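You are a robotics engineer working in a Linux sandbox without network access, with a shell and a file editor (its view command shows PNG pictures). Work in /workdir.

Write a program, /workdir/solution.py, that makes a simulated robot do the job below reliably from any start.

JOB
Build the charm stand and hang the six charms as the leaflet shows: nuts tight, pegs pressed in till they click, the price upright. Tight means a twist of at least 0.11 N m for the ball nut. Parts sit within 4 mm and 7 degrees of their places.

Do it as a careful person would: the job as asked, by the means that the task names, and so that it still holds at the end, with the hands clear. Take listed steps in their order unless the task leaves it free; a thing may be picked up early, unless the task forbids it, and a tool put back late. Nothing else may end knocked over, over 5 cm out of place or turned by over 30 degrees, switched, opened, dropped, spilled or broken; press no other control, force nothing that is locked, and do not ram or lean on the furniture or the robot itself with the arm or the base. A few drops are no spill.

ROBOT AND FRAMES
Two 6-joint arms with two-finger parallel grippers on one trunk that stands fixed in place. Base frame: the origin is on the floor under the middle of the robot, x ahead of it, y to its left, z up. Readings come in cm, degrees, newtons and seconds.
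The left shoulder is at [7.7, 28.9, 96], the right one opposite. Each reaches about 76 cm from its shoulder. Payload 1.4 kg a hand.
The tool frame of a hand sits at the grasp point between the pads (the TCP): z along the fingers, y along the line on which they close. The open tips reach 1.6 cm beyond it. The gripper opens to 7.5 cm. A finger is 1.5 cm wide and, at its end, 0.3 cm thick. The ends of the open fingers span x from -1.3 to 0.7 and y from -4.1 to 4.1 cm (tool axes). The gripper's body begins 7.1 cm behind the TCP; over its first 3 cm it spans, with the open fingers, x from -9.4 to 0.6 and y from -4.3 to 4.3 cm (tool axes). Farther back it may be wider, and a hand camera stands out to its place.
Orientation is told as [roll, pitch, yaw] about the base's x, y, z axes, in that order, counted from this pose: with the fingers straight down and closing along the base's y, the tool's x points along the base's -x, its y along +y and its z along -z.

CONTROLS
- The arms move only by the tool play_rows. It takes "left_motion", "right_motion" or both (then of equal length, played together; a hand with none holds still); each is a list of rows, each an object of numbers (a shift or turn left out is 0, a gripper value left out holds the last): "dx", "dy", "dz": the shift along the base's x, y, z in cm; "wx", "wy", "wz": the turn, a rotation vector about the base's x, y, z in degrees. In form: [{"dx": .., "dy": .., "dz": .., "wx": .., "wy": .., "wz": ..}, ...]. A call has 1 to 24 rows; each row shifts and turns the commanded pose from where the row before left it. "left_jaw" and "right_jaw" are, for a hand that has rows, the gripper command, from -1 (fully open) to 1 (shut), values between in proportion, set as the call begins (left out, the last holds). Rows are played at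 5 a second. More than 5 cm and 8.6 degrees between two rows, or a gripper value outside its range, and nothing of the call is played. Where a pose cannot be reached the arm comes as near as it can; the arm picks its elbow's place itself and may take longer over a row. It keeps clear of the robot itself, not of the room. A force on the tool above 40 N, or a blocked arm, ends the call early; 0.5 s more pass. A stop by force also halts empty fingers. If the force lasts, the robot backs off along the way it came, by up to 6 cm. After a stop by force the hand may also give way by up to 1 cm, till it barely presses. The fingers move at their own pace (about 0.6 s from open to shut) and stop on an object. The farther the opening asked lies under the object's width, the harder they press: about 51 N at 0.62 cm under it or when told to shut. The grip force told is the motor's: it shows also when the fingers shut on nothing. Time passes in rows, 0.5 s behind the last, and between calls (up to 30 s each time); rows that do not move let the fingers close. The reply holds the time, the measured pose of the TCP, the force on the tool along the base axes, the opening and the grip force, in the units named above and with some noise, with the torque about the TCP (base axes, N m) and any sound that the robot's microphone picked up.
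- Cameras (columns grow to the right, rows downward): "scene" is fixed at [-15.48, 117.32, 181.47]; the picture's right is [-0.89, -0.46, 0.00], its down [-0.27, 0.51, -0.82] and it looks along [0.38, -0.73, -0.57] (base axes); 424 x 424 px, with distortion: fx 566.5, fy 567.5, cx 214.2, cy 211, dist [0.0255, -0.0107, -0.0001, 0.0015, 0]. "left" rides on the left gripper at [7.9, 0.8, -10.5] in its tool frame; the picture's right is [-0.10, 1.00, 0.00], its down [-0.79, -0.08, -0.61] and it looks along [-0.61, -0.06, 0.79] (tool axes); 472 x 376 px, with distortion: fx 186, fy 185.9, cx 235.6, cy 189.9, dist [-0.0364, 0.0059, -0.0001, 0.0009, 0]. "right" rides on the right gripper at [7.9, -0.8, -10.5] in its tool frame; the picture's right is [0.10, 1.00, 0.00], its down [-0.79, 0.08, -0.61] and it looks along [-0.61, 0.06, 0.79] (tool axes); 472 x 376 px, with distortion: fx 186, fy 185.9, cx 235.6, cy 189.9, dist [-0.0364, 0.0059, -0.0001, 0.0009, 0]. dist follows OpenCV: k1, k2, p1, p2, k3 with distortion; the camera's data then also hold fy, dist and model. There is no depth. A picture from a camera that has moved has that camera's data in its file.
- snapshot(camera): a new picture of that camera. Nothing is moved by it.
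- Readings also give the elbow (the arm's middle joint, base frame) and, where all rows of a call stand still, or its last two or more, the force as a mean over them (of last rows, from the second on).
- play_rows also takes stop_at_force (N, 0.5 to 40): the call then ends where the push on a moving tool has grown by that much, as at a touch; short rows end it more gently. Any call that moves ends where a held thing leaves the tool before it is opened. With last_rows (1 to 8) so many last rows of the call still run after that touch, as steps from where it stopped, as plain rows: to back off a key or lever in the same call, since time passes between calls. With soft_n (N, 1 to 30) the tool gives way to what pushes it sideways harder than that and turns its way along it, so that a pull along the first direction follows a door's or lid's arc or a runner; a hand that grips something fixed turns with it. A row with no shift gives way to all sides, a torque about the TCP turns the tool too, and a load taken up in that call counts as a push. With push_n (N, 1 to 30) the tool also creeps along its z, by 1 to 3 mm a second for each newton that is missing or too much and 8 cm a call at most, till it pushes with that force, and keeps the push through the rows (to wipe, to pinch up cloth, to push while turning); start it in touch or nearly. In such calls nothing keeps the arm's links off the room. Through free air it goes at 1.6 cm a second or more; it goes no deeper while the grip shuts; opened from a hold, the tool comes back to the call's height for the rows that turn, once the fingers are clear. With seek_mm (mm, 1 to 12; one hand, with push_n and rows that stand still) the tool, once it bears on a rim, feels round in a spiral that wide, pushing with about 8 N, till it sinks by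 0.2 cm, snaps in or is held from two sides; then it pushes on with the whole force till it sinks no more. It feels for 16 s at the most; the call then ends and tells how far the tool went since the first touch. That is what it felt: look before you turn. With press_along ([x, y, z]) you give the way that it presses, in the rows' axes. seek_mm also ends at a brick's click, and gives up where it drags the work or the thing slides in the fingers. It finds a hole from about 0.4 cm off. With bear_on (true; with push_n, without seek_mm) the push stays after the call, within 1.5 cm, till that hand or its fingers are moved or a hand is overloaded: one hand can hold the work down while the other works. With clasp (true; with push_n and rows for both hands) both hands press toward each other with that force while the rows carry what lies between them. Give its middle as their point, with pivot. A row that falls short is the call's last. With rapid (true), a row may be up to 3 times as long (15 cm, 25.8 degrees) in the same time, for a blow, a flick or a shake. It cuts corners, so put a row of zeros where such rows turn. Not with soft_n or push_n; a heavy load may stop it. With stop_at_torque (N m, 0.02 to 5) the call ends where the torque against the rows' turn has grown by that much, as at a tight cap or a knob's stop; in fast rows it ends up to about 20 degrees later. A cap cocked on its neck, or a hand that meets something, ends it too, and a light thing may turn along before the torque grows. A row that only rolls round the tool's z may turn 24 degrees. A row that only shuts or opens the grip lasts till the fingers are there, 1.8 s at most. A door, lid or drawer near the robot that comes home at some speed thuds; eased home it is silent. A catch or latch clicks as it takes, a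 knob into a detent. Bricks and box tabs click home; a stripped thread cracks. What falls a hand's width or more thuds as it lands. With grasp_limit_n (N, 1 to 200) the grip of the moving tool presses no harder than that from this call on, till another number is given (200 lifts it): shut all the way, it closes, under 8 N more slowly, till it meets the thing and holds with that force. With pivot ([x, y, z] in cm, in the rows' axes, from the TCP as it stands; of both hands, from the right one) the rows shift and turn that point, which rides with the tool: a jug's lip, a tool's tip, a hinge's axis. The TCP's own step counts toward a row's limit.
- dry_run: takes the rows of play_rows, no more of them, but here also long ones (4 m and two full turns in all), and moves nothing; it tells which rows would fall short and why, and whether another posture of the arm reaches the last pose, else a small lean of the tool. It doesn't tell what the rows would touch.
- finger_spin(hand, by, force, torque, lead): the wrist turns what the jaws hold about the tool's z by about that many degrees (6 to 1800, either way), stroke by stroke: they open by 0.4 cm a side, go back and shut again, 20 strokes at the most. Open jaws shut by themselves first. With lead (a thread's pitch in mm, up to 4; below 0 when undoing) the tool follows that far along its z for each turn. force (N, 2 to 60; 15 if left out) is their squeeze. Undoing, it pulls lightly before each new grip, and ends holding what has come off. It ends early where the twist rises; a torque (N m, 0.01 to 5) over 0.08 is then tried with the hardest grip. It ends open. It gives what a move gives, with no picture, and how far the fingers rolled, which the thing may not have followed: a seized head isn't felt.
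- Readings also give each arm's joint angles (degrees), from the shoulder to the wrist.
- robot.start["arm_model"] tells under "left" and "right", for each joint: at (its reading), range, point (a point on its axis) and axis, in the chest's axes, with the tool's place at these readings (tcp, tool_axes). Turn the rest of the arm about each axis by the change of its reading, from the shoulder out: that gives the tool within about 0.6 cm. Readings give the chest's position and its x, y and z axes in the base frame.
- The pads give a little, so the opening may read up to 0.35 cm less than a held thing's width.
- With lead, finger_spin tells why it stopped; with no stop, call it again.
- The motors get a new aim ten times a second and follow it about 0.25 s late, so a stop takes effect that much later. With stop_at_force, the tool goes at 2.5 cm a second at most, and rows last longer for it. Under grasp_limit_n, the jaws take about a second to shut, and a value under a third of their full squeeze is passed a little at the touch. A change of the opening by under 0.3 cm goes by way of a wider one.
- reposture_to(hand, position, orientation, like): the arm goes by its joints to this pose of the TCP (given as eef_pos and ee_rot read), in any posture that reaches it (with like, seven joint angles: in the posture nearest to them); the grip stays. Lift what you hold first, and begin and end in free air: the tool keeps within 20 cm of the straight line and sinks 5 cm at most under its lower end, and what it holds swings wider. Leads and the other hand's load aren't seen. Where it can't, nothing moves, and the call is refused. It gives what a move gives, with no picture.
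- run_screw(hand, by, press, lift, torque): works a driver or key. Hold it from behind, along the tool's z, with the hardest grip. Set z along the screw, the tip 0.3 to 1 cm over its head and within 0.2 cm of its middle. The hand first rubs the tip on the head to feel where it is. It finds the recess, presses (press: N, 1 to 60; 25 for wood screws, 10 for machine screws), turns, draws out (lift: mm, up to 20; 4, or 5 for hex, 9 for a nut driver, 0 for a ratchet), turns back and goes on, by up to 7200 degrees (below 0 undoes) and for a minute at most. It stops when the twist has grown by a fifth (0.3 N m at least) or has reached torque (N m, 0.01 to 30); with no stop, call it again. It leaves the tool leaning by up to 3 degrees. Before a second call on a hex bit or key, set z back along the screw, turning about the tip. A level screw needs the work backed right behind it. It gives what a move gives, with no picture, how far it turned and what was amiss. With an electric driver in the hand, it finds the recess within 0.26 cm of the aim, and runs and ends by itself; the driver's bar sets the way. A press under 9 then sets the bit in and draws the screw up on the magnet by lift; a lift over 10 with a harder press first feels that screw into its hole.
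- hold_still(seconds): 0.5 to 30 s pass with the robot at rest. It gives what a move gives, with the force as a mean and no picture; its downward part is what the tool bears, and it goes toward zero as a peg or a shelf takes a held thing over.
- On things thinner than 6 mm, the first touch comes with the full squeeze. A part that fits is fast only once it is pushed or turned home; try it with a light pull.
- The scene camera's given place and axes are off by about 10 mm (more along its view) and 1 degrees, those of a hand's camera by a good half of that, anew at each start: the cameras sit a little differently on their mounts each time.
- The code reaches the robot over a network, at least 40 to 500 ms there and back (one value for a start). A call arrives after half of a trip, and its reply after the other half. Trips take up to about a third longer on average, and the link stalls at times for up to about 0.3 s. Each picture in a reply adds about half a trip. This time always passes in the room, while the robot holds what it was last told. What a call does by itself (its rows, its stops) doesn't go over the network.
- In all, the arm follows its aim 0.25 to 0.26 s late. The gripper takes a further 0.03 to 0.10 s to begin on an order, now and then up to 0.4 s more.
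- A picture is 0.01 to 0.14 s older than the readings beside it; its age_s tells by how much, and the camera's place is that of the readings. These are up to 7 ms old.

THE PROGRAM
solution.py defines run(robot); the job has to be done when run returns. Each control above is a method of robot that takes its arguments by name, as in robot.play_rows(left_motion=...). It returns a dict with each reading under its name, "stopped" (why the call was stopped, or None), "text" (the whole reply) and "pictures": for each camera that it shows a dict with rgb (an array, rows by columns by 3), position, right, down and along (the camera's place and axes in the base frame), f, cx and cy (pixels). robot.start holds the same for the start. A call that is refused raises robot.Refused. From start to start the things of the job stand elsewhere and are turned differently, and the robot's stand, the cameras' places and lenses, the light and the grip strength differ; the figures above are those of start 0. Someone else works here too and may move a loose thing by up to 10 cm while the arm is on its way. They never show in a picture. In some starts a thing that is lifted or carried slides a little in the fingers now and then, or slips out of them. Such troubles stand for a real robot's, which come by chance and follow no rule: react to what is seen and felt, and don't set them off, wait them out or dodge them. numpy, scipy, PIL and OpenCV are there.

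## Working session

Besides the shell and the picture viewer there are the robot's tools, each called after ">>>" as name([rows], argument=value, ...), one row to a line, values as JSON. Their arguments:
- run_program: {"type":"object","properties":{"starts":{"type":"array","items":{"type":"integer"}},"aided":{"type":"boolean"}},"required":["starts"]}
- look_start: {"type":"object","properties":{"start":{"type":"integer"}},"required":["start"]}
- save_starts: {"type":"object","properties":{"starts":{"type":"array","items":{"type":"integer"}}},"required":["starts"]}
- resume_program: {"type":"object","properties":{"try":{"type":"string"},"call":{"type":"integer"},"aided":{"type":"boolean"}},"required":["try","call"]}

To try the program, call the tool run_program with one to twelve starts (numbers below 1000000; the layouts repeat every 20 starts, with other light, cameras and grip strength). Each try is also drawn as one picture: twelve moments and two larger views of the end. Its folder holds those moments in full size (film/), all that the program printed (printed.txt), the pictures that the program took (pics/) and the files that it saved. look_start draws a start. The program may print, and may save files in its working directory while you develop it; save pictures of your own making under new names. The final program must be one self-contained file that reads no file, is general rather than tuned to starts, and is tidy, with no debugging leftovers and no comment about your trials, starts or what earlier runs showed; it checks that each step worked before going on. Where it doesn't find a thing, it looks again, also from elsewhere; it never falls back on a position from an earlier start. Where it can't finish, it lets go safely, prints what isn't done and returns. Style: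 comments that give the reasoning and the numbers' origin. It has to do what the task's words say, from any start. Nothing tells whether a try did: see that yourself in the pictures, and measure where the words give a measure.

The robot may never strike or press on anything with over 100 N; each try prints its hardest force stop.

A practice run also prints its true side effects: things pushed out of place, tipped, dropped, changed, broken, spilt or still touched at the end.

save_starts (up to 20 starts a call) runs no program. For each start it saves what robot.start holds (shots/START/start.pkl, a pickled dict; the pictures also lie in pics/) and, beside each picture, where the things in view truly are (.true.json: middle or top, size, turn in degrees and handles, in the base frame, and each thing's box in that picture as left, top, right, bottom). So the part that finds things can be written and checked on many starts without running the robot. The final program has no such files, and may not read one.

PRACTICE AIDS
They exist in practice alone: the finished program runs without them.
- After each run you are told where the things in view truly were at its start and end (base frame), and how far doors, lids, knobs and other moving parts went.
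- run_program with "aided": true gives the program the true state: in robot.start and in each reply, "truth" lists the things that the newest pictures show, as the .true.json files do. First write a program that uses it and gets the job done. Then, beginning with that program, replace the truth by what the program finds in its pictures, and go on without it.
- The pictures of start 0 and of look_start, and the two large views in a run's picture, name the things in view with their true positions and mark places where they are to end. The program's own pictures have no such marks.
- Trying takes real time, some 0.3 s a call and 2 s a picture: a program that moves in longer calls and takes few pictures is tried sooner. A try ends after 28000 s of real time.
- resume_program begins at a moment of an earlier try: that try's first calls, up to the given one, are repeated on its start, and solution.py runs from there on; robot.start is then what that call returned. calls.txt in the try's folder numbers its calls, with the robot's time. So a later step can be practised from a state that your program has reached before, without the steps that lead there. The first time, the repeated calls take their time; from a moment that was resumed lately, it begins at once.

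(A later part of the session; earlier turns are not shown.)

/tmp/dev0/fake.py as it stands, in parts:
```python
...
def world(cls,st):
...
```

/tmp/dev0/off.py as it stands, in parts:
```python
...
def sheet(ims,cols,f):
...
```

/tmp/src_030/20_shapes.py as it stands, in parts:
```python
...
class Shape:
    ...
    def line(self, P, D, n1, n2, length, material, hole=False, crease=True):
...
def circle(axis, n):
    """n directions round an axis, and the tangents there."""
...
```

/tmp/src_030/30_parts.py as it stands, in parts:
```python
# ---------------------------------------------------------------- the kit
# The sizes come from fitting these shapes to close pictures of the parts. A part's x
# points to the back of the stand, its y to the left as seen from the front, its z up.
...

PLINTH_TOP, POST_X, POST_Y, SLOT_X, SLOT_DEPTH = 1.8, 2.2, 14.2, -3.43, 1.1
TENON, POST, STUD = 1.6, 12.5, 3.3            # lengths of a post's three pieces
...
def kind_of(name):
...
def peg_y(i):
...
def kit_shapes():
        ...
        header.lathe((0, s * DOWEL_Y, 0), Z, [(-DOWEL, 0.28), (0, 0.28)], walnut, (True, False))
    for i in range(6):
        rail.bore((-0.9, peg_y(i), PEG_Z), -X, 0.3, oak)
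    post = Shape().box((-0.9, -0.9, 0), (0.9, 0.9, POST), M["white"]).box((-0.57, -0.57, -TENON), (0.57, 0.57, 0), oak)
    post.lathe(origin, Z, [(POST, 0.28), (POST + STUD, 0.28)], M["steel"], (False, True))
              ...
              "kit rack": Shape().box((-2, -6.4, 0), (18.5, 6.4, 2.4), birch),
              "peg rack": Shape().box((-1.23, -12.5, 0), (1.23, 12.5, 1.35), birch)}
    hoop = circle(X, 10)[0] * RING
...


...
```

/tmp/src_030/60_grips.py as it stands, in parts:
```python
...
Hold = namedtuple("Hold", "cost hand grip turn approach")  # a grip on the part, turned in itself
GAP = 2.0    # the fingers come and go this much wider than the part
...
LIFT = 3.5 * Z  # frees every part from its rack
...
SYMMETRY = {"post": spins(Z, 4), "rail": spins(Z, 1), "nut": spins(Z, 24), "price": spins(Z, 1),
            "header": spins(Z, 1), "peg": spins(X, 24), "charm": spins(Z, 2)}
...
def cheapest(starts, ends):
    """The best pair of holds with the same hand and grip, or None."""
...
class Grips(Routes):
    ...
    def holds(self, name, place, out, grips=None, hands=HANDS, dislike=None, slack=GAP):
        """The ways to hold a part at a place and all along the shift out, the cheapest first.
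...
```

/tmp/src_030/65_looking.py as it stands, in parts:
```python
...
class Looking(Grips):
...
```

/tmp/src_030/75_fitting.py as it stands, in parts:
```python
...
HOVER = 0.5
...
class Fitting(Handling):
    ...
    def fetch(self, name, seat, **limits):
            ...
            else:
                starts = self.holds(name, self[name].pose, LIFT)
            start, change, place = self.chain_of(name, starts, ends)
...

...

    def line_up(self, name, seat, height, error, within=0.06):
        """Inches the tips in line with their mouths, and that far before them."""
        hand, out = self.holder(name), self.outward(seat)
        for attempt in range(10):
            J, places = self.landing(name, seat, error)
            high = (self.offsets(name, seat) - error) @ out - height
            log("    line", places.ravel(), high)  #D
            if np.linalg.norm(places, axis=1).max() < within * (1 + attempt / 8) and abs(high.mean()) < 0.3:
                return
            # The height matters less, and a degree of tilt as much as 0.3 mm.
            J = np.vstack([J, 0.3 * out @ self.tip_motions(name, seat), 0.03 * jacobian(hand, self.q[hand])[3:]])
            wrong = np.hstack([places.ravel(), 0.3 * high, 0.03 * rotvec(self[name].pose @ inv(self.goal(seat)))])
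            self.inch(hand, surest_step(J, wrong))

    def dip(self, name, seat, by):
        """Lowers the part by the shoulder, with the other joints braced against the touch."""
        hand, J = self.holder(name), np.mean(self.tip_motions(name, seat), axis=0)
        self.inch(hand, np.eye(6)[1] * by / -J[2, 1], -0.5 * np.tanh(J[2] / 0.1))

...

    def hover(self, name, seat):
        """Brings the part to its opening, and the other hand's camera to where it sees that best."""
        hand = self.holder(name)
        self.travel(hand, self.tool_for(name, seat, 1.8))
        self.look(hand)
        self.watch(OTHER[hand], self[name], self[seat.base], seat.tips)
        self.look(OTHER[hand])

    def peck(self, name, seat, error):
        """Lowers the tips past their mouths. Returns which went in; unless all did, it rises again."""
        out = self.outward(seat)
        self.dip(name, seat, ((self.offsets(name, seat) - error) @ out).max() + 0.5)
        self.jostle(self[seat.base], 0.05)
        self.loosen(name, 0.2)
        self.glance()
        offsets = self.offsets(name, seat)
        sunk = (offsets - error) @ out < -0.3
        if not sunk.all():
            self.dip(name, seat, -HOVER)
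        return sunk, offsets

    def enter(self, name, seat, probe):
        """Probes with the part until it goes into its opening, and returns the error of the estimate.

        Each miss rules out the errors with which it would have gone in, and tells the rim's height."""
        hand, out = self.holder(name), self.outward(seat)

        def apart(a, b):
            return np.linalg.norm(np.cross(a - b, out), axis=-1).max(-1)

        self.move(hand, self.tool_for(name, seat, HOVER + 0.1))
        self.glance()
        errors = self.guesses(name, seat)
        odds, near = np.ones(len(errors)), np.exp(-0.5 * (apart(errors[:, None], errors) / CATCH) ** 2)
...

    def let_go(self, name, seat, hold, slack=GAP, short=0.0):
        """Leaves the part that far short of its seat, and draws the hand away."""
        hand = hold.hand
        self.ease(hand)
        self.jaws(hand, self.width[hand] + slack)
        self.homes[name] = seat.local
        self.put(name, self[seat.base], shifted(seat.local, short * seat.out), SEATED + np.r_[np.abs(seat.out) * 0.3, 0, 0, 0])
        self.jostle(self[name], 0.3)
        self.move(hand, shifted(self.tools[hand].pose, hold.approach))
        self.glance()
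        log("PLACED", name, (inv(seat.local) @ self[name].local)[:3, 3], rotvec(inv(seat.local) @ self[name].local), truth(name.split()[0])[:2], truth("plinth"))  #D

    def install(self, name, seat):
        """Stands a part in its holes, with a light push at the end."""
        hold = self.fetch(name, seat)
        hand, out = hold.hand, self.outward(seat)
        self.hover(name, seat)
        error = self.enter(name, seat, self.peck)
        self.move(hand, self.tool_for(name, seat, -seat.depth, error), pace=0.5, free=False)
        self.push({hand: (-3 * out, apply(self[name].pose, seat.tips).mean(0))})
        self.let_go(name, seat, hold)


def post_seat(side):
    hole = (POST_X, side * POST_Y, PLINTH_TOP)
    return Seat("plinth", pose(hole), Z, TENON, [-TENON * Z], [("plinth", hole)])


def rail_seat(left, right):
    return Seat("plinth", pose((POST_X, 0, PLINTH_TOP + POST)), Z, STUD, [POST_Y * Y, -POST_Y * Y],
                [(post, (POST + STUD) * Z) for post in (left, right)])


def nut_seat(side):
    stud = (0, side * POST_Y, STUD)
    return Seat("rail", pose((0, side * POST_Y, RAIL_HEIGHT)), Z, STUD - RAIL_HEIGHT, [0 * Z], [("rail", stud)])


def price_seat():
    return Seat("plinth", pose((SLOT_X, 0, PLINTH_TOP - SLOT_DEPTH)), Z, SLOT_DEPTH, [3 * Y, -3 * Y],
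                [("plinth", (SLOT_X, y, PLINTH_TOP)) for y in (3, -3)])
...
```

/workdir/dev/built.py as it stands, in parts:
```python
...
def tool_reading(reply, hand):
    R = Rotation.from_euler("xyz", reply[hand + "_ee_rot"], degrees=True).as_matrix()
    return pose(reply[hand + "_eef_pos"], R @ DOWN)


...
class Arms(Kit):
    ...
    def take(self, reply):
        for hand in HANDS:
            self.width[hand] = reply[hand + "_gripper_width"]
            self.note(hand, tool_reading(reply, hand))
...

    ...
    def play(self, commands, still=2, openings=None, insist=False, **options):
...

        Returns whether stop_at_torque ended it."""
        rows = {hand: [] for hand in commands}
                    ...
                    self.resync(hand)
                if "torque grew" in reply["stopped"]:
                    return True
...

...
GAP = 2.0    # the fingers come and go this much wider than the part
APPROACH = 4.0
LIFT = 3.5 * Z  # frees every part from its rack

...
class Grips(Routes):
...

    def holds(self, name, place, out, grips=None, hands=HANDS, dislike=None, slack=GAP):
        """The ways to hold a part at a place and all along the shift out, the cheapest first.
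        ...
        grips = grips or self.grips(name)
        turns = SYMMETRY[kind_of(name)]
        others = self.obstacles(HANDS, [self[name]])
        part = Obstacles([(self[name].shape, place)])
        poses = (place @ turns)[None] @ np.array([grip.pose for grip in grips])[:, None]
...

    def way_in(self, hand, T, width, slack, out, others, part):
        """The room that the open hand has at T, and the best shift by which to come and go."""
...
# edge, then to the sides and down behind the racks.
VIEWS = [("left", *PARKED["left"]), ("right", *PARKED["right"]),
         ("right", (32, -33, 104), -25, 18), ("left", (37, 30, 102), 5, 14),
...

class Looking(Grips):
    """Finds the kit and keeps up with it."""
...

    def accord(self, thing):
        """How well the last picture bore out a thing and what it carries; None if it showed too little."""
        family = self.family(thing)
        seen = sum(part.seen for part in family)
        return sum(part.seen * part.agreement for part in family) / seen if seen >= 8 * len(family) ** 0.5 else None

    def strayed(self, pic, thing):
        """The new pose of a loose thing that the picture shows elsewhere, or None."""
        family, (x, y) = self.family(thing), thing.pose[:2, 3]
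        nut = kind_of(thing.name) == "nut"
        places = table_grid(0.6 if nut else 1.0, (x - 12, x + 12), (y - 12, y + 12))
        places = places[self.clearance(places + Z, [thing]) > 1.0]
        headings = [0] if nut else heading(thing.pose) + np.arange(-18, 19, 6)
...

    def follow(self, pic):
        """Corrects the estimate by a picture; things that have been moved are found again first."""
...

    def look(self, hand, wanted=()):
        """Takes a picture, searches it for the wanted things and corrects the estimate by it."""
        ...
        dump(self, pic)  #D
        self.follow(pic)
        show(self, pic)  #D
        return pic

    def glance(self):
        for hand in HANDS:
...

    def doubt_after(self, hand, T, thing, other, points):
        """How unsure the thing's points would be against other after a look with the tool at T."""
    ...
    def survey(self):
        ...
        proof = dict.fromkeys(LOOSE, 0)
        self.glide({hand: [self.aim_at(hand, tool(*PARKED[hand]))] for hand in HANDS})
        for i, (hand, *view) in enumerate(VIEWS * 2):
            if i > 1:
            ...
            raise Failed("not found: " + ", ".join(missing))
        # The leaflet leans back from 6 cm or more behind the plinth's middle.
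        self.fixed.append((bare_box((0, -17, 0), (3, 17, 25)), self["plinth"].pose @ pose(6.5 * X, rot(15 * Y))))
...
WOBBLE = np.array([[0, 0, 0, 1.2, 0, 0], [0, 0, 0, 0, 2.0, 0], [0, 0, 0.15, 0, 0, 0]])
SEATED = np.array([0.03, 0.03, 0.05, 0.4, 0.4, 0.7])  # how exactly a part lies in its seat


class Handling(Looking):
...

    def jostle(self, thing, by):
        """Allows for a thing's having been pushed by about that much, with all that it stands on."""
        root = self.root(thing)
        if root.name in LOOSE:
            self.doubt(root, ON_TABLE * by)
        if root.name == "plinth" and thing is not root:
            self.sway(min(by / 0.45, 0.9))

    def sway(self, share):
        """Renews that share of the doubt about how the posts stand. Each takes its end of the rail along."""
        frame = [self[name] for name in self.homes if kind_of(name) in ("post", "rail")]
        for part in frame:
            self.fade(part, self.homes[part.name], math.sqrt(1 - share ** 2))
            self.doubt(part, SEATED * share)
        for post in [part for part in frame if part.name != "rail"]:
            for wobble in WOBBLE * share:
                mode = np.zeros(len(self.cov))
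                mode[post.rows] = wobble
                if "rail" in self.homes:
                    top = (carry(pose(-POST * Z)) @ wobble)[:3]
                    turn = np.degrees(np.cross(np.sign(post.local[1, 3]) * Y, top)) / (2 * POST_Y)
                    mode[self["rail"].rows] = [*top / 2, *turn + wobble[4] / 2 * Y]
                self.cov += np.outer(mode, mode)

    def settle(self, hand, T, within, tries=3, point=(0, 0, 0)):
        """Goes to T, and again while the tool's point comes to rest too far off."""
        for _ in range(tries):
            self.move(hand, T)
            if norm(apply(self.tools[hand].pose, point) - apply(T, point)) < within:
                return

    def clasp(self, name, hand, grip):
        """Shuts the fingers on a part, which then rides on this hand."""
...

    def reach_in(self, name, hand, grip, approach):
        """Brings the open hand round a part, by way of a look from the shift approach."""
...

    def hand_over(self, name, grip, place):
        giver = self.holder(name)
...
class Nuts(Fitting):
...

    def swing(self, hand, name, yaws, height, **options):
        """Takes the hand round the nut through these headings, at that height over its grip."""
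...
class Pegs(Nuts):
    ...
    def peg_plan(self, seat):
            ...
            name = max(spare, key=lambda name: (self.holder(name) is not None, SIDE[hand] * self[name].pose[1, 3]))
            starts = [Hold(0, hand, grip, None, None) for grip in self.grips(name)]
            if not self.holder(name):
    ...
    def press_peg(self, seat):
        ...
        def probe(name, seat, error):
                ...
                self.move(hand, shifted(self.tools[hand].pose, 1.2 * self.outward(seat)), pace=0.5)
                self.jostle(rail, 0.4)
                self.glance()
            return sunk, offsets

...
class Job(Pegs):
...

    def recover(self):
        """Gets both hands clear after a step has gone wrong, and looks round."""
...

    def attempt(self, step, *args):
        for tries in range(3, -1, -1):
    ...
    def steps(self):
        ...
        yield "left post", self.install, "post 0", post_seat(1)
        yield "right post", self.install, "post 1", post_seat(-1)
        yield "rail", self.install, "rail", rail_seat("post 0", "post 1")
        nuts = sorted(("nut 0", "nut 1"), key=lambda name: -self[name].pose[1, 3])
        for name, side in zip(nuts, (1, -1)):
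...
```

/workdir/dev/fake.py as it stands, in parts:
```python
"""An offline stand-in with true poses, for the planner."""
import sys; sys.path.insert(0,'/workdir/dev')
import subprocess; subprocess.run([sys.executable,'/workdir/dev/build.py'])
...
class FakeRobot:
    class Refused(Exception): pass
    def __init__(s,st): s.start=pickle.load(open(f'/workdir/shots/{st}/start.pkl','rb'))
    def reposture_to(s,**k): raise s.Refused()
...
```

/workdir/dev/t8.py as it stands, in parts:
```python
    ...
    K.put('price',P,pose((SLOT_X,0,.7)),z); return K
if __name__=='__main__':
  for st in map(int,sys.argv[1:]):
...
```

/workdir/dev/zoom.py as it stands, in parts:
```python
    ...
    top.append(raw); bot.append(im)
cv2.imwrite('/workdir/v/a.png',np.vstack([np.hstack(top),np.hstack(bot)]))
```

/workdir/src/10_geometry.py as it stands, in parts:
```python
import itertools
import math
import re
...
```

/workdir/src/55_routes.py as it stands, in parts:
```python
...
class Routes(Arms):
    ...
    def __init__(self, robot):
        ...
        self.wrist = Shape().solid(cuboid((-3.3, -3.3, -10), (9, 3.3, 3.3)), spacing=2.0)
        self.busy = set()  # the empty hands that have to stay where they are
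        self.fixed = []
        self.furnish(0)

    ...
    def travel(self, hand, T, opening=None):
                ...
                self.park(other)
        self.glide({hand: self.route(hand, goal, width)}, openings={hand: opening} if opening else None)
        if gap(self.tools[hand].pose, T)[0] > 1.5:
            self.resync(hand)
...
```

```bash
cd /workdir; cat > /tmp/sub.py <<'EOF'
def sub(f,a,b):
    f='/workdir/src/'+f; s=open(f).read(); assert s.count(a)==1,(f,s.count(a),a[:70]); open(f,'w').write(s.replace(a,b))
def span(f,a,z,b):
    """replace from a up to (not including) z; z=None: to the end"""
    f='/workdir/src/'+f; s=open(f).read(); assert s.count(a)==1,(f,s.count(a),a[:70]); i=s.index(a); j=len(s) if z is None else s.index(z,i+1); open(f,'w').write(s[:i]+b+s[j:])
EOF
cp /tmp/sub.py dev/sub.py; python3 - <<'EOF'
import sys; sys.path.insert(0,'/workdir/dev')
from sub import *
f='65_looking.py'
span(f,'VIEWS = [','class Looking','''VIEWS = [("left", (30, 22, 104), -10, 25), ("right", (30, -22, 104), 5, 25),
         ("right", (32, -33, 104), -25, 18), ("left", (37, 30, 102), 5, 14),
         ("right", (36, -14, 100), 5, 16), ("left", (52, 24, 103), -5, 30), ("left", (36, 8, 102), -35, 16),
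         ("right", (48, -28, 102), 0, 25), ("left", (60, 30, 100), -15, 35)]


''')
span(f,'    def accord(self, thing):','    def strayed','''    def accord(self, thing):
        """How well the last picture bore out a thing and what it carries; 1 if it showed too little.

        Long edges still agree when a thing has slid along them, so the worse direction counts."""
        family = self.family(thing)
        tally = sum(part.tally for part in family)
        return min((hits / seen for seen, hits in tally.T if seen >= 6 * len(family) ** 0.5), default=1.0)

    def hits(self, things):
        return sum(thing.tally[1].sum() for thing in things)

''')
span(f,'    def follow(self, pic):','    def look(','''    def follow(self, pic, wary=False):
        """Corrects the estimate by a picture. Where that fits badly, bolder explanations are tried."""
        things, before = list(self.things.values()), self.state()

        def better(change, about):
            nonlocal before
            after, hits = self.state(), self.hits(about)
            self.restore(before)
            change()
            changed = self.state()
            self.fit(pic, things)
            if self.hits(about) > 1.1 * hits + 6:
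                before = changed
                return True
            self.restore(after)
            return False

        self.fit(pic, things)
        for thing in [t for t in things if t.parent is None and self.accord(t) < (0.7 if wary else 0.4)]:
            T = self.strayed(pic, thing)
            if T is not None and better(lambda: self.put(thing.name, None, T, ON_TABLE), self.family(thing)):
                log("   MOVED", thing.name, T[:2, 3], self.accord(thing))  #D
                pass  #D
        if self.hits(things) < 0.5 * sum(thing.seen for thing in things):
            if better(lambda: self.doubt(self.tools[pic.hand], 4 * SLACK), things):
                log("   REFIT", pic.hand, self.tools[pic.hand].local[:3, 3], rotvec(self.tools[pic.hand].local))  #D
                pass  #D

''')
sub(f,'    def look(self, hand, wanted=()):','    def look(self, hand, wanted=(), wary=False):')
sub(f,'        self.follow(pic)\n','        self.follow(pic, wary)\n')
span(f,'    def glance(self):','    def doubt_after','''    def glance(self, *hands):
        """Looks with these hands, or both; each thing's tally is then that of all the pictures."""
        tallies = []
        for hand in hands or HANDS:
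            self.look(hand)
            tallies.append([thing.tally for thing in self.things.values()])
        for thing, tally in zip(self.things.values(), np.sum(tallies, 0)):
            thing.tally = tally

''')
sub(f,'''        self.glide({hand: [self.aim_at(hand, tool(*PARKED[hand]))] for hand in HANDS})
''','''        self.glide({hand: [self.aim_at(hand, tool(*view))] for hand, *view in VIEWS[:2]})
''')
span(f,'''        # The leaflet leans back''',None,'''        self.take_stock()

    def take_stock(self):
        """Enters what isn't kit: the room, which the kit is roughly square to, and the leaflet behind the plinth."""
        self.furnish(45 * round(np.median([heading(self[name].pose) for name in LOOSE[1:5]]) / 45))
        plinth = self["plinth"].pose
        if plinth[:3, 0] @ plinth[:3, 3] < 0:
            plinth = plinth @ pose(R=rot(180 * Z))
        # The leaflet leans back from 6 cm or more behind the plinth's middle.
        self.fixed.append((bare_box((0, -17, 0), (3, 17, 25)), plinth @ pose(6.5 * X, rot(15 * Y))))
        self.spots = apply(self["rail"].pose, np.outer(np.arange(-14, 15, 4), Y))
''')

f='70_handling.py'
sub(f,'''# how exactly a part lies in its seat
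''','''# how exactly a part lies in its seat
AT_REST = {"post": np.array([0.035, 0.035, 0.03, 0.12, 0.12, 2.5]), "rail": np.array([0.05, 0.05, 0.03, 0.08, 0.4, 0.2])}
''')
span(f,'    def jostle(self','    def settle(','''    def jostle(self, thing, by):
        """Allows for a thing's having been pushed by about that much, with all that it stands on."""
        root = self.root(thing)
        if root.name in LOOSE:
            self.doubt(root, ON_TABLE * by)
        if thing.name in self.homes and thing.name != "price":
            self.sway(self.frame() if "rail" in self.homes else [thing], min(by / 0.45, 0.9))

    def frame(self):
        return [self[name] for name in self.homes if kind_of(name) in AT_REST]

    def sway(self, parts, share):
        """Renews that share of the doubt about how the posts stand. Each takes its end of the rail along."""
        for part in parts:
            self.fade(part, self.homes[part.name], math.sqrt(1 - share ** 2))
            self.doubt(part, AT_REST[kind_of(part.name)] * share)
        for post in [part for part in parts if part.name != "rail"]:
            for wobble in WOBBLE * share:
                mode = np.zeros(len(self.cov))
                mode[post.rows] = wobble
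                if "rail" in self.homes:
                    top = (carry(pose(-POST * Z)) @ wobble)[:3]
                    turn = np.degrees(np.cross(np.sign(post.local[1, 3]) * Y, top)) / (2 * POST_Y)
                    mode[self["rail"].rows] = [*top / 2, *turn + wobble[4] / 2 * Y]
                self.cov += np.outer(mode, mode)

    def rest(self):
        """Left alone, the posts stand upright on their shoulders."""
        for part in self.frame():
            self.put(part.name, part.parent, self.homes[part.name], AT_REST[kind_of(part.name)])

''')
span(f,'    def reach_in(','    def hand_over(','''    def reach_in(self, name, hand, grip, approach, slack=GAP):
        """Brings the open hand round a part, by way of a look from the shift approach."""
        def target():
            return self[name].pose @ grip.pose

        def check():
            before = target()
            self.look(hand)
            log("  CHECK", name, self[name].seen, self[name].agreement)  #D
            if gap(before, target())[0] > 1.5:
                raise Failed("it has been moved")

        self.travel(hand, shifted(target(), approach), grip.width + slack)
        check()
        self.exits[hand] = approach
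        self.move(hand, shifted(target(), 0.5 * approach))
        check()
        self.settle(hand, target(), 0.3)
        log("  at grip", (inv(target()) @ self.tools[hand].pose)[:3, 3], rotvec(inv(target()) @ self.tools[hand].pose))  #D

    def pick(self, name, hold):
        hand, grip = hold.hand, hold.grip._replace(pose=hold.turn @ hold.grip.pose)
        rack, local = self[name].parent, self[name].local
        askew = not np.isclose(SYMMETRY[kind_of(name)], hold.turn).all((1, 2)).any()
        self.reach_in(name, hand, grip, hold.approach, ASKEW_GAP if askew else GAP)
        self.clasp(name, hand, hold.grip if askew else grip)
        if askew:
            T = self[name].pose @ inv(local)
            self.put(rack.name, None, flat(*T[:2, 3], heading(T)), ON_TABLE)
        self.exits[hand] = LIFT
        self.move(hand, shifted(self.tools[hand].pose, LIFT))
        self.look(hand)
        log("  PICKED", name, self[name].seen, self[name].agreement)  #D

    def grab(self, name, hold, force):
        """Takes hold of a post that stays in the stand."""
        self.reach_in(name, hold.hand, hold.grip._replace(pose=hold.turn @ hold.grip.pose), hold.approach)
        self.jaws(hold.hand, 0, grasp_limit_n=force)
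        self.jostle(self[name], 0.3)
        if abs(self.width[hold.hand] - hold.grip.width) > 0.5:
            raise Failed("the fingers missed the post")

    def leave(self, hand, approach, slack=GAP):
        """Opens the fingers and draws them away from the stand."""
        self.ease(hand)
        self.jaws(hand, self.width[hand] + slack, grasp_limit_n=200)
        self.exits[hand] = approach
        self.move(hand, shifted(self.tools[hand].pose, approach))
        del self.exits[hand]
        self.busy.discard(hand)
        self.jostle(self["plinth"], 0.3)
        self.rest()

''')
sub('55_routes.py','''        self.busy = set()  # the empty hands that have to stay where they are
''','''        self.busy = set()  # the empty hands that have to stay where they are
        self.exits = {}    # for a hand that is close in among things, the shift that gets it out
''')
sub('55_routes.py','''        self.glide({hand: self.route(hand, goal, width)}, openings={hand: opening} if opening else None)
''','''        way = self.route(hand, goal, width)
        self.exits.pop(hand, None)
        self.glide({hand: way}, openings={hand: opening} if opening else None)
''')

f='60_grips.py'
sub(f,'''APPROACH = 4.0
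''','''ASKEW_GAP = 3.5
APPROACH = 4.0
''')
sub(f,'''dislike=None, slack=GAP):''','''dislike=None, slack=GAP, turns=None):''')
sub(f,'''        turns = SYMMETRY[kind_of(name)]
        others = self.obstacles(HANDS, [self[name]])
        part =''','''        turns = SYMMETRY[kind_of(name)] if turns is None else turns
        others = self.obstacles(HANDS, [self[name]])
        part =''')
sub(f,'''    def way_in(self''','''    def starts(self, name):
        """The holds in which a part can be picked up.

        If the header is too far off for any, a hand that comes askew may do: the rack turns as the fingers shut."""
        place = self[name].pose
        found = self.holds(name, place, LIFT)
        for angle in (7, 12, 17, 22) if name == "header" and self[name].parent else ():
            for y in (4.6, -4.6) if not found else ():
                turns = np.array([turned(np.eye(4), s * angle * Z, y * Y) for s in (1, -1)])
                grips = [grip for grip in self.grips(name) if grip.width == 1 and abs(grip.pose[1, 3] - y) < 1]
                found += self.holds(name, place, LIFT, grips, slack=ASKEW_GAP, turns=turns)
        return found

    def way_in(self''')

f='75_fitting.py'
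sub(f,'starts = self.holds(name, self[name].pose, LIFT)','starts = self.starts(name)')
span(f,'    def line_up(','    def dip(','''    def line_up(self, name, seat, height, error, within=0.06):
        """Inches the tips in line with their mouths, and that far before them."""
        hand, out = self.holder(name), self.outward(seat)
        # The height matters less. A degree of tilt matters as much as 0.3 mm, and more on a long part.
        weight = max(0.03, 0.006 * self[name].shape.solids[0][2])
        for attempt in range(8):
            J, places = self.landing(name, seat, error)
            high = (self.offsets(name, seat) - error) @ out - height
            log("    line", places.ravel(), high)  #D
            J = np.vstack([J, 0.3 * out @ self.tip_motions(name, seat), weight * jacobian(hand, self.q[hand])[3:]])
            tilt = weight * rotvec(self[name].pose @ inv(self.goal(seat)))
            step = surest_step(J, np.hstack([places.ravel(), 0.3 * high, tilt]))
            lined = np.linalg.norm(places, axis=1).max() < within * (1 + attempt / 6)
            if not step.any() or lined and abs(high.mean()) < 0.3 and norm(tilt) < 0.15:
                return
            self.inch(hand, step)

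''')
span(f,'    def hover(','    def enter(','''    def hover(self, name, seat):
        """Brings the part to its opening, and the other hand's camera to where it sees that best."""
        hand = self.holder(name)
        self.travel(hand, self.tool_for(name, seat, 1.8))
        self.look(hand)
        self.exits[hand] = (seat.depth + 1) * self.outward(seat)
        self.watch(OTHER[hand], self[name], self[seat.base], seat.tips)
        self.look(OTHER[hand])

    def peck(self, name, seat, error):
        """Lowers the tips past their mouths. Returns which went in; unless all did, it rises again."""
        def heights():
            return (self.offsets(name, seat) - error) @ self.outward(seat)

        # A part that sticks in the mouth looks much like one on the rim, so that gets a second nudge.
        for by in (heights().max() + 0.6, 0.5):
            self.dip(name, seat, by)
            self.jostle(self[seat.mouths[0][0]], 0.08)
            self.loosen(name, 0.2)
            self.glance()
            if not -0.42 < heights().max() < -0.15:
                break
        offsets, sunk = self.offsets(name, seat), heights() < -0.36
        if not sunk.all():
            self.dip(name, seat, -HOVER)
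            self.rest()
        return sunk, offsets

''')
sub(f,'''        self.move(hand, self.tool_for(name, seat, HOVER + 0.1))
        self.glance()
''','''        self.move(hand, self.tool_for(name, seat, HOVER + 0.1))
        self.glance()
''')
span(f,'    def let_go(','def post_seat','''    def let_go(self, name, seat, hold, slack=GAP, short=0.0):
        """Leaves the part that far short of its seat, and draws the hand away."""
        self.ease(hold.hand)
        self.homes[name] = seat.local
        self.put(name, self[seat.base], shifted(seat.local, short * seat.out), SEATED)
        self.leave(hold.hand, hold.approach, slack)
        self.doubt(self[name], np.r_[np.abs(seat.out) * 0.3, 0, 0, 0])
        self.glance()
        log("PLACED", name, self[name].seen, self[name].agreement, (inv(seat.local) @ self[name].local)[:3, 3], rotvec(inv(seat.local) @ self[name].local), truth(name.split()[0])[:2], truth("plinth"))  #D
        self.rest()

    def sink(self, name, seat, hold, error):
        """Lowers a part that has entered, with a light push at the end."""
        self.move(hold.hand, self.tool_for(name, seat, -seat.depth, error), pace=0.5, free=False)
        self.push({hold.hand: (-3 * self.outward(seat), apply(self[name].pose, seat.tips).mean(0))})
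        self.let_go(name, seat, hold)

    def install(self, name, seat):
        hold = self.fetch(name, seat)
        self.hover(name, seat)
        self.sink(name, seat, hold, self.enter(name, seat, self.peck))

    def bridge(self, name, seat):
        """Both studs are seldom met at once, so the rail is tilted and goes on one after the other."""
        hold = self.fetch(name, seat)
        order = (0, 1) if hold.hand == "right" else (1, 0)
        tilt = turned(seat.local, (order[0] - order[1]) * 2.8 * X, seat.local[:3, 3])  # by 1.4 cm over its length
        ends = [seat._replace(local=tilt, tips=[seat.tips[k]], mouths=[seat.mouths[k]]) for k in order]
        self.hover(name, ends[0])
        self.enter(name, ends[0], self.peck)
        # The first post now leans wherever the rail goes.
        post = ends[0].mouths[0][0]
        home = self.homes.pop(post)
        try:
            self.doubt(self[post], 1.5 * WOBBLE.sum(0))
            self.watch(OTHER[hold.hand], self[name], self[seat.base], ends[1].tips)
            error = self.enter(name, ends[1], self.peck)
        finally:
            self.homes[post] = home
        self.rest()
        self.sink(name, seat, hold, error)


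''')
sub(f,'''        self.ease(hold.hand)
        self.homes[name] = seat.local
''','''        self.homes[name] = seat.local
''')

f='80_nuts.py'
span(f,'    def swing(',None,'''    def swing(self, hand, name, yaws, heights):
        """Commands that take the hand round the nut through these headings, at these heights over its grip."""
        poses = [shifted(self.spanner(name, yaw), height * Z) for yaw, height in np.broadcast(yaws, heights)]
        return self.lead(hand, self.straight(hand, poses), 4.4)[0]

    def steady(self, hand, name):
        """The stand would turn with a tight nut, so this hand holds the other post if it can reach that."""
        post = max(POSTS, key=lambda post: gap(self[post].pose, self[name].pose)[0])
        for hold in self.holds(post, self[post].pose, 0 * Z, hands=[hand])[:1]:
            self.grab(post, hold, 12)
            self.busy.add(hand)
            return hold
        self.park(hand)
        return None

    def tighten(self, name):
        """Turns the nut clockwise until it is down and the twist has stopped the hand twice."""
        hand, first, last = self.sweep(name)
        nut, home = self[name], self.homes[name]
        steadying = self.steady(OTHER[hand], name)
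        self.travel(hand, shifted(self.spanner(name, first), 2.5 * Z), NUT_WIDTH + GAP)
        self.exits[hand] = 2.5 * Z
        stops, misses, idle, sure = 0, 0, 0, False
        for stroke in range(45):
            if not sure or stroke % 3 == 0:
                self.look(hand)
            if gap(self.tools[hand].pose, self.spanner(name, first))[0] > 0.25:
                self.settle(hand, self.spanner(name, first), 0.25, 2)
            # So light a grip slips before the thread can strip, but only well over the twist that is needed.
            self.jaws(hand, 0, grasp_limit_n=16 + 2 * min(idle, 3))
            turn, stopped, height = 0.0, False, nut.local[2, 3] - home[2, 3]
            if abs(self.width[hand] - NUT_WIDTH) < 0.35:
                before = self.tools[hand].pose
                stopped = self.play({hand: self.swing(hand, name, np.linspace(first, last, 10)[1:], 0)}, 1, stop_at_torque=TIGHT)
                turn = -rotvec(self.tools[hand].pose @ inv(before))[2]
            else:
                misses += 1
            log("STROKE", name, stroke, turn, stopped, self.width[hand], height, [(t[2], t[3]) for t in truth("nut")], truth("plinth"))  #D
            nut.local = shifted(home, max(height - PITCH * turn / 360, 0) * Z)
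            stops += stopped and height < 0.15
            idle += height < 0.02 and turn > 0
            sure = turn > 0 and height > 0.08 and NUT_WIDTH - self.width[hand] < 0.25
            if stops > 1 or idle > 5 or misses > 5:
                break
            # The fingers open while the hand rests for three rows, and then go back over the rail.
            back = self.swing(hand, name, np.linspace(first - turn, first, 9)[[0, *range(9), 8]], [0.3, *[1.0] * 9, 0])
            self.play({hand: [self.q[hand] + self.lag[hand].mean(0)] * 3 + back}, 2, {hand: NUT_WIDTH + GAP})
            self.jostle(nut, 0.15 if sure else 0.3)
            self.doubt(nut, [0, 0, 0.015, 0, 0, 0])
        self.leave(hand, 2.5 * Z)
        if steadying:
            self.leave(steadying.hand, steadying.approach)
        self.look(hand)
        if stops < 2 and idle < 6:
            raise Failed("it doesn't get tight")
        self.put(name, self["rail"], home, SEATED * [1, 1, 1, 0, 0, 0])
''')
sub('30_parts.py','''PLINTH_TOP, POST_X''','''POSTS = ("post 0", "post 1")
PLINTH_TOP, POST_X''')

f='85_pegs.py'
sub(f,'''            self.glance()
            self.settle(other, rail.pose @ G, 0.2, 2)
''','''            self.glance()
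            log("  touched", self.offsets(name, seat).ravel())  #D
            self.settle(other, rail.pose @ G, 0.2, 2)
''')
sub(f,'''                self.jostle(rail, 0.4)
                self.glance()
            return''','''                self.jostle(self["plinth"], 0.4)
                self.rest()
                self.glance()
            return''')
sub(f,'''        self.look(hand)
        self.travel(other, shifted(rail.pose @ G, 2.2 * Z), 0.01)
        self.look(other)
''','''        self.look(hand)
        self.exits[hand] = 2 * self.outward(seat)
        self.travel(other, shifted(rail.pose @ G, 2.2 * Z), 0.01)
        self.look(other)
        self.exits[other] = 2.2 * Z
''')
sub(f,'''            starts = [Hold(0, hand, grip, None, None) for grip in self.grips(name)]''','''            starts = [Hold(0, hand, grip, None, None) for grip in self.grips(name)]''')

f='90_job.py'
span(f,'    def recover(','    def attempt(','''    def ease_of(self, T):
        """How hard the stand is to work on with the plinth at T: each hand has to back the rail's far end."""
        reaches = [norm((apply(T, (POST_X, -SIDE[hand] * peg_y(0), 0)) - arm_base(hand))[:2]) for hand in HANDS]
        return max(max(reaches), 66) + 0.2 * abs(reaches[0] - reaches[1]) + 0.1 * abs(heading(T))

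    def better_places(self):
        """Poses, the best first, to which the stand can slide and be easier to reach."""
        plinth = self["plinth"]
        here = plinth.pose
        others = Obstacles(self.fixed[2:] + [(t.shape, t.pose) for t in self.things.values() if not t.under(plinth)])
        places = [flat(here[0, 3] + dx, here[1, 3] + dy, heading(here) + turn)
                  for dx in range(-12, 1) for dy in range(-14, 15) for turn in range(-12, 13, 4)]
        costs = np.array([self.ease_of(T) + 0.1 * gap(T, here)[0] for T in places])
        for i in np.argsort(costs)[:(costs < self.ease_of(here) - 2).sum()]:
            least = min(others.room([(plinth.shape, here)], 2), 1.5) - 0.1
            if others.room([(plinth.shape, places[i])], 3) > 2.7 and all(
                    others.room([(plinth.shape, between(here, places[i], share))], 2) > least for share in (0.2, 0.4, 0.6, 0.8)):
                yield places[i]

    def draw_near(self):
        """Slides the stand by one of its posts to where both hands reach it well."""
        plinth = self["plinth"]
        if self.ease_of(plinth.pose) < 72:
            return
        for goal, name in itertools.product(itertools.islice(self.better_places(), 5), set(POSTS) & set(self.homes)):
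            low = [grip for grip in self.grips(name) if grip.pose[2, 3] < 7]
            places = [T @ self.homes[name] for T in (plinth.pose, goal)]
            ends = self.holds(name, places[0], 0 * Z, low)
            pair = cheapest(ends, [hold for hold in ends if leeway(self.aim_at(hold.hand, places[1] @ hold.turn @ hold.grip.pose)) > 8])
            if pair:
                break
        else:
            return
        hold, log_from = pair[0], plinth.pose  #D
        hold = pair[0]
        hand = hold.hand
        self.park(OTHER[hand])
        self.grab(name, hold, 200)
        grip = inv(self[name].pose) @ self.tools[hand].pose
        # The tenon's play lets the plinth trail by some degrees, which the second pull makes up for.
        for _ in range(2):
            self.move(hand, goal @ self.homes[name] @ grip, pace=0.8, free=False)
            T = self.tools[hand].pose @ inv(grip) @ inv(self.homes[name])
            self.put("plinth", None, flat(*T[:2, 3], heading(T)), 0.3 * ON_TABLE)
            A = carry(self.homes[name])[:, 5:] * 4
            self.cov[plinth.rows, plinth.rows] += A @ A.T
            self.glance()
            grip = inv(plinth.pose @ self.homes[name]) @ self.tools[hand].pose
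        self.leave(hand, hold.approach)
        self.glance()
        log("DRAWN", log_from[:2, 3], heading(log_from), goal[:2, 3], heading(goal), plinth.pose[:2, 3], heading(plinth.pose), truth("plinth"))  #D

    def recover(self):
        """Gets both hands clear after a step has gone wrong, and looks round."""
        for hand in HANDS:
            self.ease(hand)
            for thing in self.load(hand):
                if self.width[hand] < self.held[hand] - 0.4:
                    self.forget(thing.name)
            if not self.load(hand) and self.width[hand] > 0.3:
                self.jaws(hand, max(self.opening[hand], self.width[hand] + GAP * (self.opening[hand] == 0)), grasp_limit_n=200)
        self.busy.clear()
        for hand in list(self.exits):
            with contextlib.suppress(Failed):
                self.move(hand, shifted(self.tools[hand].pose, self.exits.pop(hand)))
        self.rest()
        for thing in self.things.values():
            if thing.parent is None:
                self.jostle(thing, 0.3)
        for hand in HANDS:
            self.look(hand, wary=True)
        for hand in HANDS * 2:
            with contextlib.suppress(Failed):
                self.park(hand)
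        for hand in HANDS:
            self.look(hand, wary=True)

''')
sub(f,'''        yield "right post", self.install, "post 1", post_seat(-1)
        yield "rail", self.install, "rail", rail_seat("post 0", "post 1")
''','''        yield "stand within reach", self.draw_near
        yield "right post", self.install, "post 1", post_seat(-1)
        yield "rail", self.bridge, "rail", rail_seat(*POSTS)
''')
sub(f,'''        for i in range(6):
            yield f"peg''','''        for i in range(6):
            yield "stand within reach", self.draw_near
            yield f"peg''')
sub('10_geometry.py','import itertools\n','import contextlib\nimport itertools\n')
EOF
cat > dev/sim.py <<'EOF'
"""Offline run of the whole flow with perfect sight and contact-free motion: sim.py STARTS"""
from fake import *
import built,traceback
class Ideal:
    class Refused(Exception): pass
    def __init__(s,st):
        s.start=pickle.load(open(f'/workdir/shots/{st}/start.pkl','rb')); s.K=None; s.clock=0; s.calls=0; s.last=s.start; s.want={}; s.bad=set(); s.least=9
        s.q={h:posture(h,tool_reading(s.start,h)) for h in HANDS}; s.cmd={h:s.q[h].copy() for h in HANDS}; s.w=dict.fromkeys(HANDS,7.5); s.strokes=0
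    def reply(s,stopped=None):
        r={'stopped':stopped,'text':'','clock':s.clock}; s.calls+=1; L.calls=s.calls; L.clock=s.clock
        for h in HANDS:
            T=chain(h,s.q[h])[0]; r[h+'_eef_pos']=T[:3,3]; r[h+'_ee_rot']=Rotation.from_matrix(T[:3,:3]@DOWN).as_euler('xyz',degrees=True); r[h+'_gripper_width']=s.w[h]
        return r
    def reposture_to(s,hand,**k): s.cmd[hand]=s.q[hand].copy(); s.clock+=1; return s.reply()
    def play_rows(s,**k):
        K=s.K; hands=[h for h in HANDS if h+'_motion' in k]; n=len(k[hands[0]+'_motion']); s.clock+=n*.2+.7
        for h in hands:
            if h+'_jaw' in k: s.w[h]=3.75*(1-k[h+'_jaw']) or s.want.get(h,2.6)
            O=K.obstacles([h]) if n>4 else None; load=[(t.shape,inv(K.tools[h].pose)@t.pose) for t in K.load(h)]
            for row in k[h+'_motion']:
                T=chain(h,s.cmd[h])[0]; d=np.array([row.get(x,0) for x in ('dx','dy','dz','wx','wy','wz')])
                s.cmd[h]=posture(h,pose(T[:3,3]+d[:3],rot(d[3:])@T[:3,:3])); t=trailing(h,s.q[h]); c=s.cmd[h]-K.bearing(h,s.q[h]); s.q[h]=np.clip(s.q[h],c-t,c+t)
                if O and d.any() and s.tag=='travel':
                    B=K.arm(h,s.q[h],s.w[h]); r=O.room(B+[(sh,B[2][1]@T) for sh,T in load],2); s.least=min(s.least,r)
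        if 'stop_at_torque' in k:
            s.strokes+=1
            if s.strokes%4 in (3,0): return s.reply('torque grew')
        return s.reply()
class Sim(Job):
    def look(s,hand,*a,**k):
        s.robot.clock+=1.5; s.robot.looks=getattr(s.robot,'looks',0)+1
        for t in s.things.values(): t.tally=np.array([[20,20],[20,20]])
        s.cov*=0.5
    def push(s,forces,*a,**k): s.sounds+='snap'*(max(norm(f) for f,_ in forces.values())>15)
    def travel(s,*a,**k):
        s.robot.tag='travel'
        try: return super().travel(*a,**k)
        finally: s.robot.tag=''
    def clasp(s,name,hand,grip): s.robot.want[hand]=grip.width-.1; super().clasp(name,hand,grip); s.robot.want.pop(hand)
    def grab(s,name,hold,force): s.robot.want[hold.hand]=1.7; super().grab(name,hold,force); s.robot.want.pop(hold.hand)
    def catch_thread(s,name,seat,error): return np.array([True]),s.offsets(name,seat)
    def tighten(s,name): s[name].local=s.homes[name]; s.robot.strokes=0; super().tighten(name)
    def hand_over(s,*a): s.notes.append('HAND'); super().hand_over(*a)
    def set_down(s,*a): s.notes.append('RELAY'); super().set_down(*a)
    def pick(s,name,hold): s.notes.append(f'{hold.hand[0]}{hold.cost:.1f}'+(' ASKEW %.0f'%rotvec(hold.turn)[2] if name=='header' and abs(rotvec(hold.turn)[2])>1 else '')); super().pick(name,hold)
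    def peg_plan(s,seat): r=super().peg_plan(seat); s.notes.append(f'plan {r[0]:.1f}'); return r
    def draw_near(s):
        a=s['plinth'].pose; super().draw_near(); b=s['plinth'].pose
        if gap(a,b)[0]>.1: s.notes.append(f'{a[:2,3].round()} {heading(a):.0f} ({s.ease_of(a):.0f}) -> {b[:2,3].round()} {heading(b):.0f} ({s.ease_of(b):.0f})')
def make(st):
    R=Ideal(st); R.tag=''; K=Sim(R); R.K=K; W=world(Job,st)
    for n,t in W.things.items(): K.put(n,t.parent and K[t.parent.name],t.local,np.zeros(6))
    K.cov*=0.01; K.pictures={h:Picture(R.start['pictures'][h],h) for h in HANDS}; K.take_stock(); K.notes=[]
    return K
if __name__=='__main__':
  L.quiet=not os.environ.get('V')
  for st in map(int,sys.argv[1:]):
    K=make(st); R=K.robot; t0=time.time(); out=[]
    if st==5 and not hasattr(K,'turn_round'): K['plinth'].local=K['plinth'].local@pose(R=rot([0,0,180]))
    for what,step,*args in K.steps():
        K.notes=[]; R.least=9
        for i in range(2):
            try: step(*args); break
            except Failed as e:
                K.notes.append('FAILED '+str(e)+' @'+'>'.join(f.name for f in traceback.extract_tb(e.__traceback__)[1:]))
                if os.environ.get('SAVE'): pickle.dump(1,open('/dev/null','wb')); rb=K.robot; write(K,None,f'/tmp/sim_{st}.pkl')
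                K.recover()
        else:
            for h in HANDS:
                for t in K.load(h): K.forget(t.name); K.jaws(h,7.5)
            if args and step.__name__!='tighten':
                n=args[0] if isinstance(args[0],str) else 'header' if what=='header' else next(p for p in list(K.things)+list(K.lost) if p[:4]=='peg ' and p!='peg rack' and p not in K.homes); seat=args[-1]
                K.put(n,K[seat.base],seat.local,np.zeros(6)); K.homes[n]=seat.local
        if R.least<0.15: K.notes.append(f'ROOM {R.least:.2f}')
        if K.notes: out.append(what.replace('stand within reach','DRAW')+': '+' '.join(K.notes))
        if what==os.environ.get('LAST'): break
    print(f'== {st} calls {R.calls} looks {R.looks} clock {R.clock:.0f} cpu {time.time()-t0:.0f}:',' | '.join(out),flush=True)
EOF
timeout 550 python3 dev/sim.py 2
```

```text
== 2 calls 373 looks 256 clock 1205 cpu 46: left post: l0.2 | right post: l1.0 HAND | rail: r1.7 HAND | nut 0 started: l1.6 | nut 1 started: r1.6 | price: l0.7 | peg 1: plan 6.3 l2.7 | peg 2: plan 4.8 r2.7 | peg 3: plan 5.0 r1.9 | peg 4: plan 5.4 l1.9 | peg 5: plan 6.1 l1.9 | peg 6: plan 7.5 r1.9 | star: r0.3 | flower: r0.3 | cloud: r0.3 | butterfly: r0.3 | tree: r0.3 | house: r0.3 | header: l2.8 HAND
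```

```bash
cd /workdir; (timeout 570 python3 dev/sim.py 0 1 3 4 6 7 8 9 10 > /tmp/s0.txt 2>&1 &) ; sleep 2; timeout 565 python3 dev/sim.py 11 12 13 14 15 16 17 18 19 5 > /tmp/s1.txt 2>&1; cat > dev/brief.py <<'EOF'
import sys,re
for f in sys.argv[1:]:
  for l in open(f):
    if not l.startswith('=='): print(l.rstrip()[:200]); continue
    h,b=l.rstrip().split(':',1); P=b.split(' | ')
    pl=[float(x) for x in re.findall(r'plan ([0-9.inf]+)',b)]
    print(h,'pegmax',max(pl,default=0),'hands',b.count('HAND'),' | '.join(re.sub(r'( FAILED [^@]*@\S+)(.*?)\1',r'\1 x2',p)[:170] for p in P if re.search('FAILED|ROOM|DRAW|RELAY|ASKEW|HAND HAND',p)))
EOF
python3 dev/brief.py /tmp/s0.txt /tmp/s1.txt
```

```text
== 0 calls 379 looks 261 clock 1228 cpu 48 pegmax 8.4 hands 2 DRAW: [65. -7.] 1 (80) -> [60. -7.] -11 (75)
== 1 calls 367 looks 257 clock 1186 cpu 44 pegmax 8.3 hands 2 nut 1 started: r1.5 FAILED no free way @start_nut>fetch>pick>pick>reach_in>travel>travel>route>route r1.5 | star: r0.3 ROOM -0.24
== 3 calls 382 looks 264 clock 1241 cpu 40 pegmax 7.3 hands 3 DRAW: [63.  1.] 9 (74) -> [59.  1.] 1 (70) | header: l1.7 HAND HAND
== 4 calls 302 looks 224 clock 949 cpu 45 pegmax inf hands 0 DRAW: [ 44. -39.] -52 (96) -> [ 40. -37.] -56 (92) | nut 1 tight: FAILED out of reach @tighten>tighten>sweep x2 | peg 1: plan inf FAILED out of reach @press_peg x2 | peg 2: plan inf FAILED out of reach @press_peg x2 | peg 3: plan inf FAILED out of reach @press_peg x2 | peg 4: plan inf FAILED out of reach @press_peg x2 | peg 5: plan inf FAILED out of reach @press_peg x2 | peg 6: plan inf FAILED out of reach @press_peg x2
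== 6 calls 381 looks 265 clock 1229 cpu 67 pegmax 7.4 hands 2 DRAW: [56. -6.] 2 (72) -> [50. -6.] -6 (68) | peg 1: plan 5.7 l2.7 ROOM 0.05 | star: r0.3 ROOM 0.12 | header: r1.8 FAILED no free way @crown>fetch>pick>pick>reach_in>travel>travel>route>route r1.8
== 7 calls 385 looks 259 clock 1259 cpu 47 pegmax 7.0 hands 4 star: r0.3 HAND HAND
== 8 calls 357 looks 248 clock 1158 cpu 42 pegmax 6.8 hands 2 star: FAILED no way to hold it @hang>fetch>chain_of x2
== 9 calls 376 looks 265 clock 1229 cpu 56 pegmax 8.0 hands 2 DRAW: [61.  3.] -1 (74) -> [57.  4.] 7 (71) | header: l1.1 HAND FAILED no free way @crown>fetch>hand_over>hand_over>park>route>route
== 10 calls 346 looks 242 clock 1108 cpu 50 pegmax inf hands 3 rail: r1.9 HAND FAILED no free way @bridge>fetch>hand_over>hand_over>reach_in>travel>travel>route>route HAND | nut 0 started: l1.4 RELAY r1.5 | peg 3: plan inf FAILED out of reach @press_peg x2 | peg 4: plan inf FAILED out of reach @press_peg x2 | peg 5: plan inf FAILED out of reach @press_peg x2 | peg 6: plan inf FAILED out of reach @press_peg x2
== 11 calls 390 looks 256 clock 1248 cpu 45 pegmax 10.1 hands 4 header: l2.7 ASKEW 22 HAND FAILED no free way @crown>fetch>hand_over>hand_over> x2park>route>route
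== 12 calls 380 looks 256 clock 1233 cpu 49 pegmax 8.1 hands 5 star: r0.3 HAND HAND | header: l2.1 ASKEW 7 HAND FAILED no free way @crown>fetch>hand_over>hand_over>reach_in>travel>travel>route>route x2
== 13 calls 337 looks 244 clock 1079 cpu 63 pegmax inf hands 4 right post: l0.6 HAND FAILED no free way @install>fetch>hand_over>hand_over>reach_in>travel>travel>route>route x2 | nut 1 tight: FAILED no free way @tighten>tighten>steady>grab>grab>reach_in>travel>travel>route>route x2 | peg 6: plan inf FAILED out of reach @press_peg x2 | cloud: FAILED no way to hold it @hang>fetch>chain_of x2
== 14 calls 362 looks 259 clock 1182 cpu 57 pegmax 10.1 hands 2 nut 1 tight: FAILED no free way @tighten>tighten>steady>grab>grab>reach_in>travel>travel>route>route x2 | nut 0 started: l1.6 RELAY r1.5
== 15 calls 344 looks 234 clock 1099 cpu 34 pegmax inf hands 5 nut 1 started: l0.9 HAND FAILED no way to hold it @start_nut>fetch>chain_of x2 | peg 4: plan inf FAILED out of reach @press_peg x2 | peg 5: plan inf FAILED out of reach @press_peg x2 | peg 6: plan inf FAILED out of reach @press_peg x2 | star: FAILED no way to hold it @hang>fetch>chain_of x2 | flower: r0.3 HAND HAND | cloud: FAILED no way to hold it @hang>fetch>chain_of x2 | tree: FAILED no way to hold it @hang>fetch>chain_of x2
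== 16 calls 360 looks 252 clock 1170 cpu 45 pegmax 7.0 hands 2 nut 0 started: FAILED no way to hold it @start_nut>fetch>chain_of x2
== 17 calls 369 looks 261 clock 1202 cpu 46 pegmax 8.2 hands 2 DRAW: [54. -9.] 9 (76) -> [52. -6.] 9 (72)
== 18 calls 344 looks 245 clock 1110 cpu 49 pegmax inf hands 3 right post: FAILED no way to hold it @install>fetch>chain_of x2 | nut 0 started: l1.1 HAND FAILED no way to hold it @start_nut>fetch>chain_of x2 | peg 5: plan inf FAILED out of reach @press_peg x2 | peg 6: plan inf FAILED out of reach @press_peg x2
== 19 calls 363 looks 258 clock 1183 cpu 44 pegmax 6.9 hands 1 DRAW: [61.  1.] -2 (73) -> [57.  1.] 6 (68) | header: l1.4 ROOM 0.11
== 5 calls 372 looks 253 clock 1199 cpu 48 pegmax 10.4 hands 2 
```

```bash
cd /workdir; cat > dev/top.py <<'EOF'
"""top views: top.py STARTS -> v/a.png"""
from sim import *
def top(K,label,sc=4.2):
    im=np.full((int(72*sc),int(112*sc),3),255,np.uint8); P=lambda p:np.int32(np.c_[(46-p[:,1])*sc,(86-p[:,0])*sc])
    for y in range(-60,50,10): cv2.line(im,*map(tuple,P(np.array([[14,y],[86,y]])).tolist()),(225,225,225) if y else (170,170,170))
    for x in range(20,90,10): cv2.line(im,*map(tuple,P(np.array([[x,-66],[x,46]])).tolist()),(225,225,225) if x!=50 else (170,170,170))
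    for shape,T in [(t.shape,t.pose) for t in K.things.values()]+K.fixed[2:]:
        cv2.polylines(im,[cv2.convexHull(P(apply(T,shape.corners)))],True,(0,0,200) if shape is K['plinth'].shape else (60,60,60))
    for t in tr(K.st):
        if not any(k in t['name'] for k in ('charm','post','rail','nut','plinth','price','header')): p=P(np.array([t['centre']]))[0]; cv2.circle(im,tuple(p.tolist()),3,(200,0,0),-1); cv2.putText(im,t['name'][:12],tuple((p+4).tolist()),0,.35,(200,0,0))
    cv2.putText(im,label,(4,18),0,.7,(0,0,0),2); return im
if __name__=='__main__':
    L.quiet=True; ims=[]
    for st in map(int,sys.argv[1:]): K=make(st); K.st=st; ims.append(top(K,str(st)))
    sheet(ims,3,'/workdir/v/a.png')
EOF
python3 dev/top.py 0 10 13 15 18 16 4 5 11
```

```text
(no output)
```

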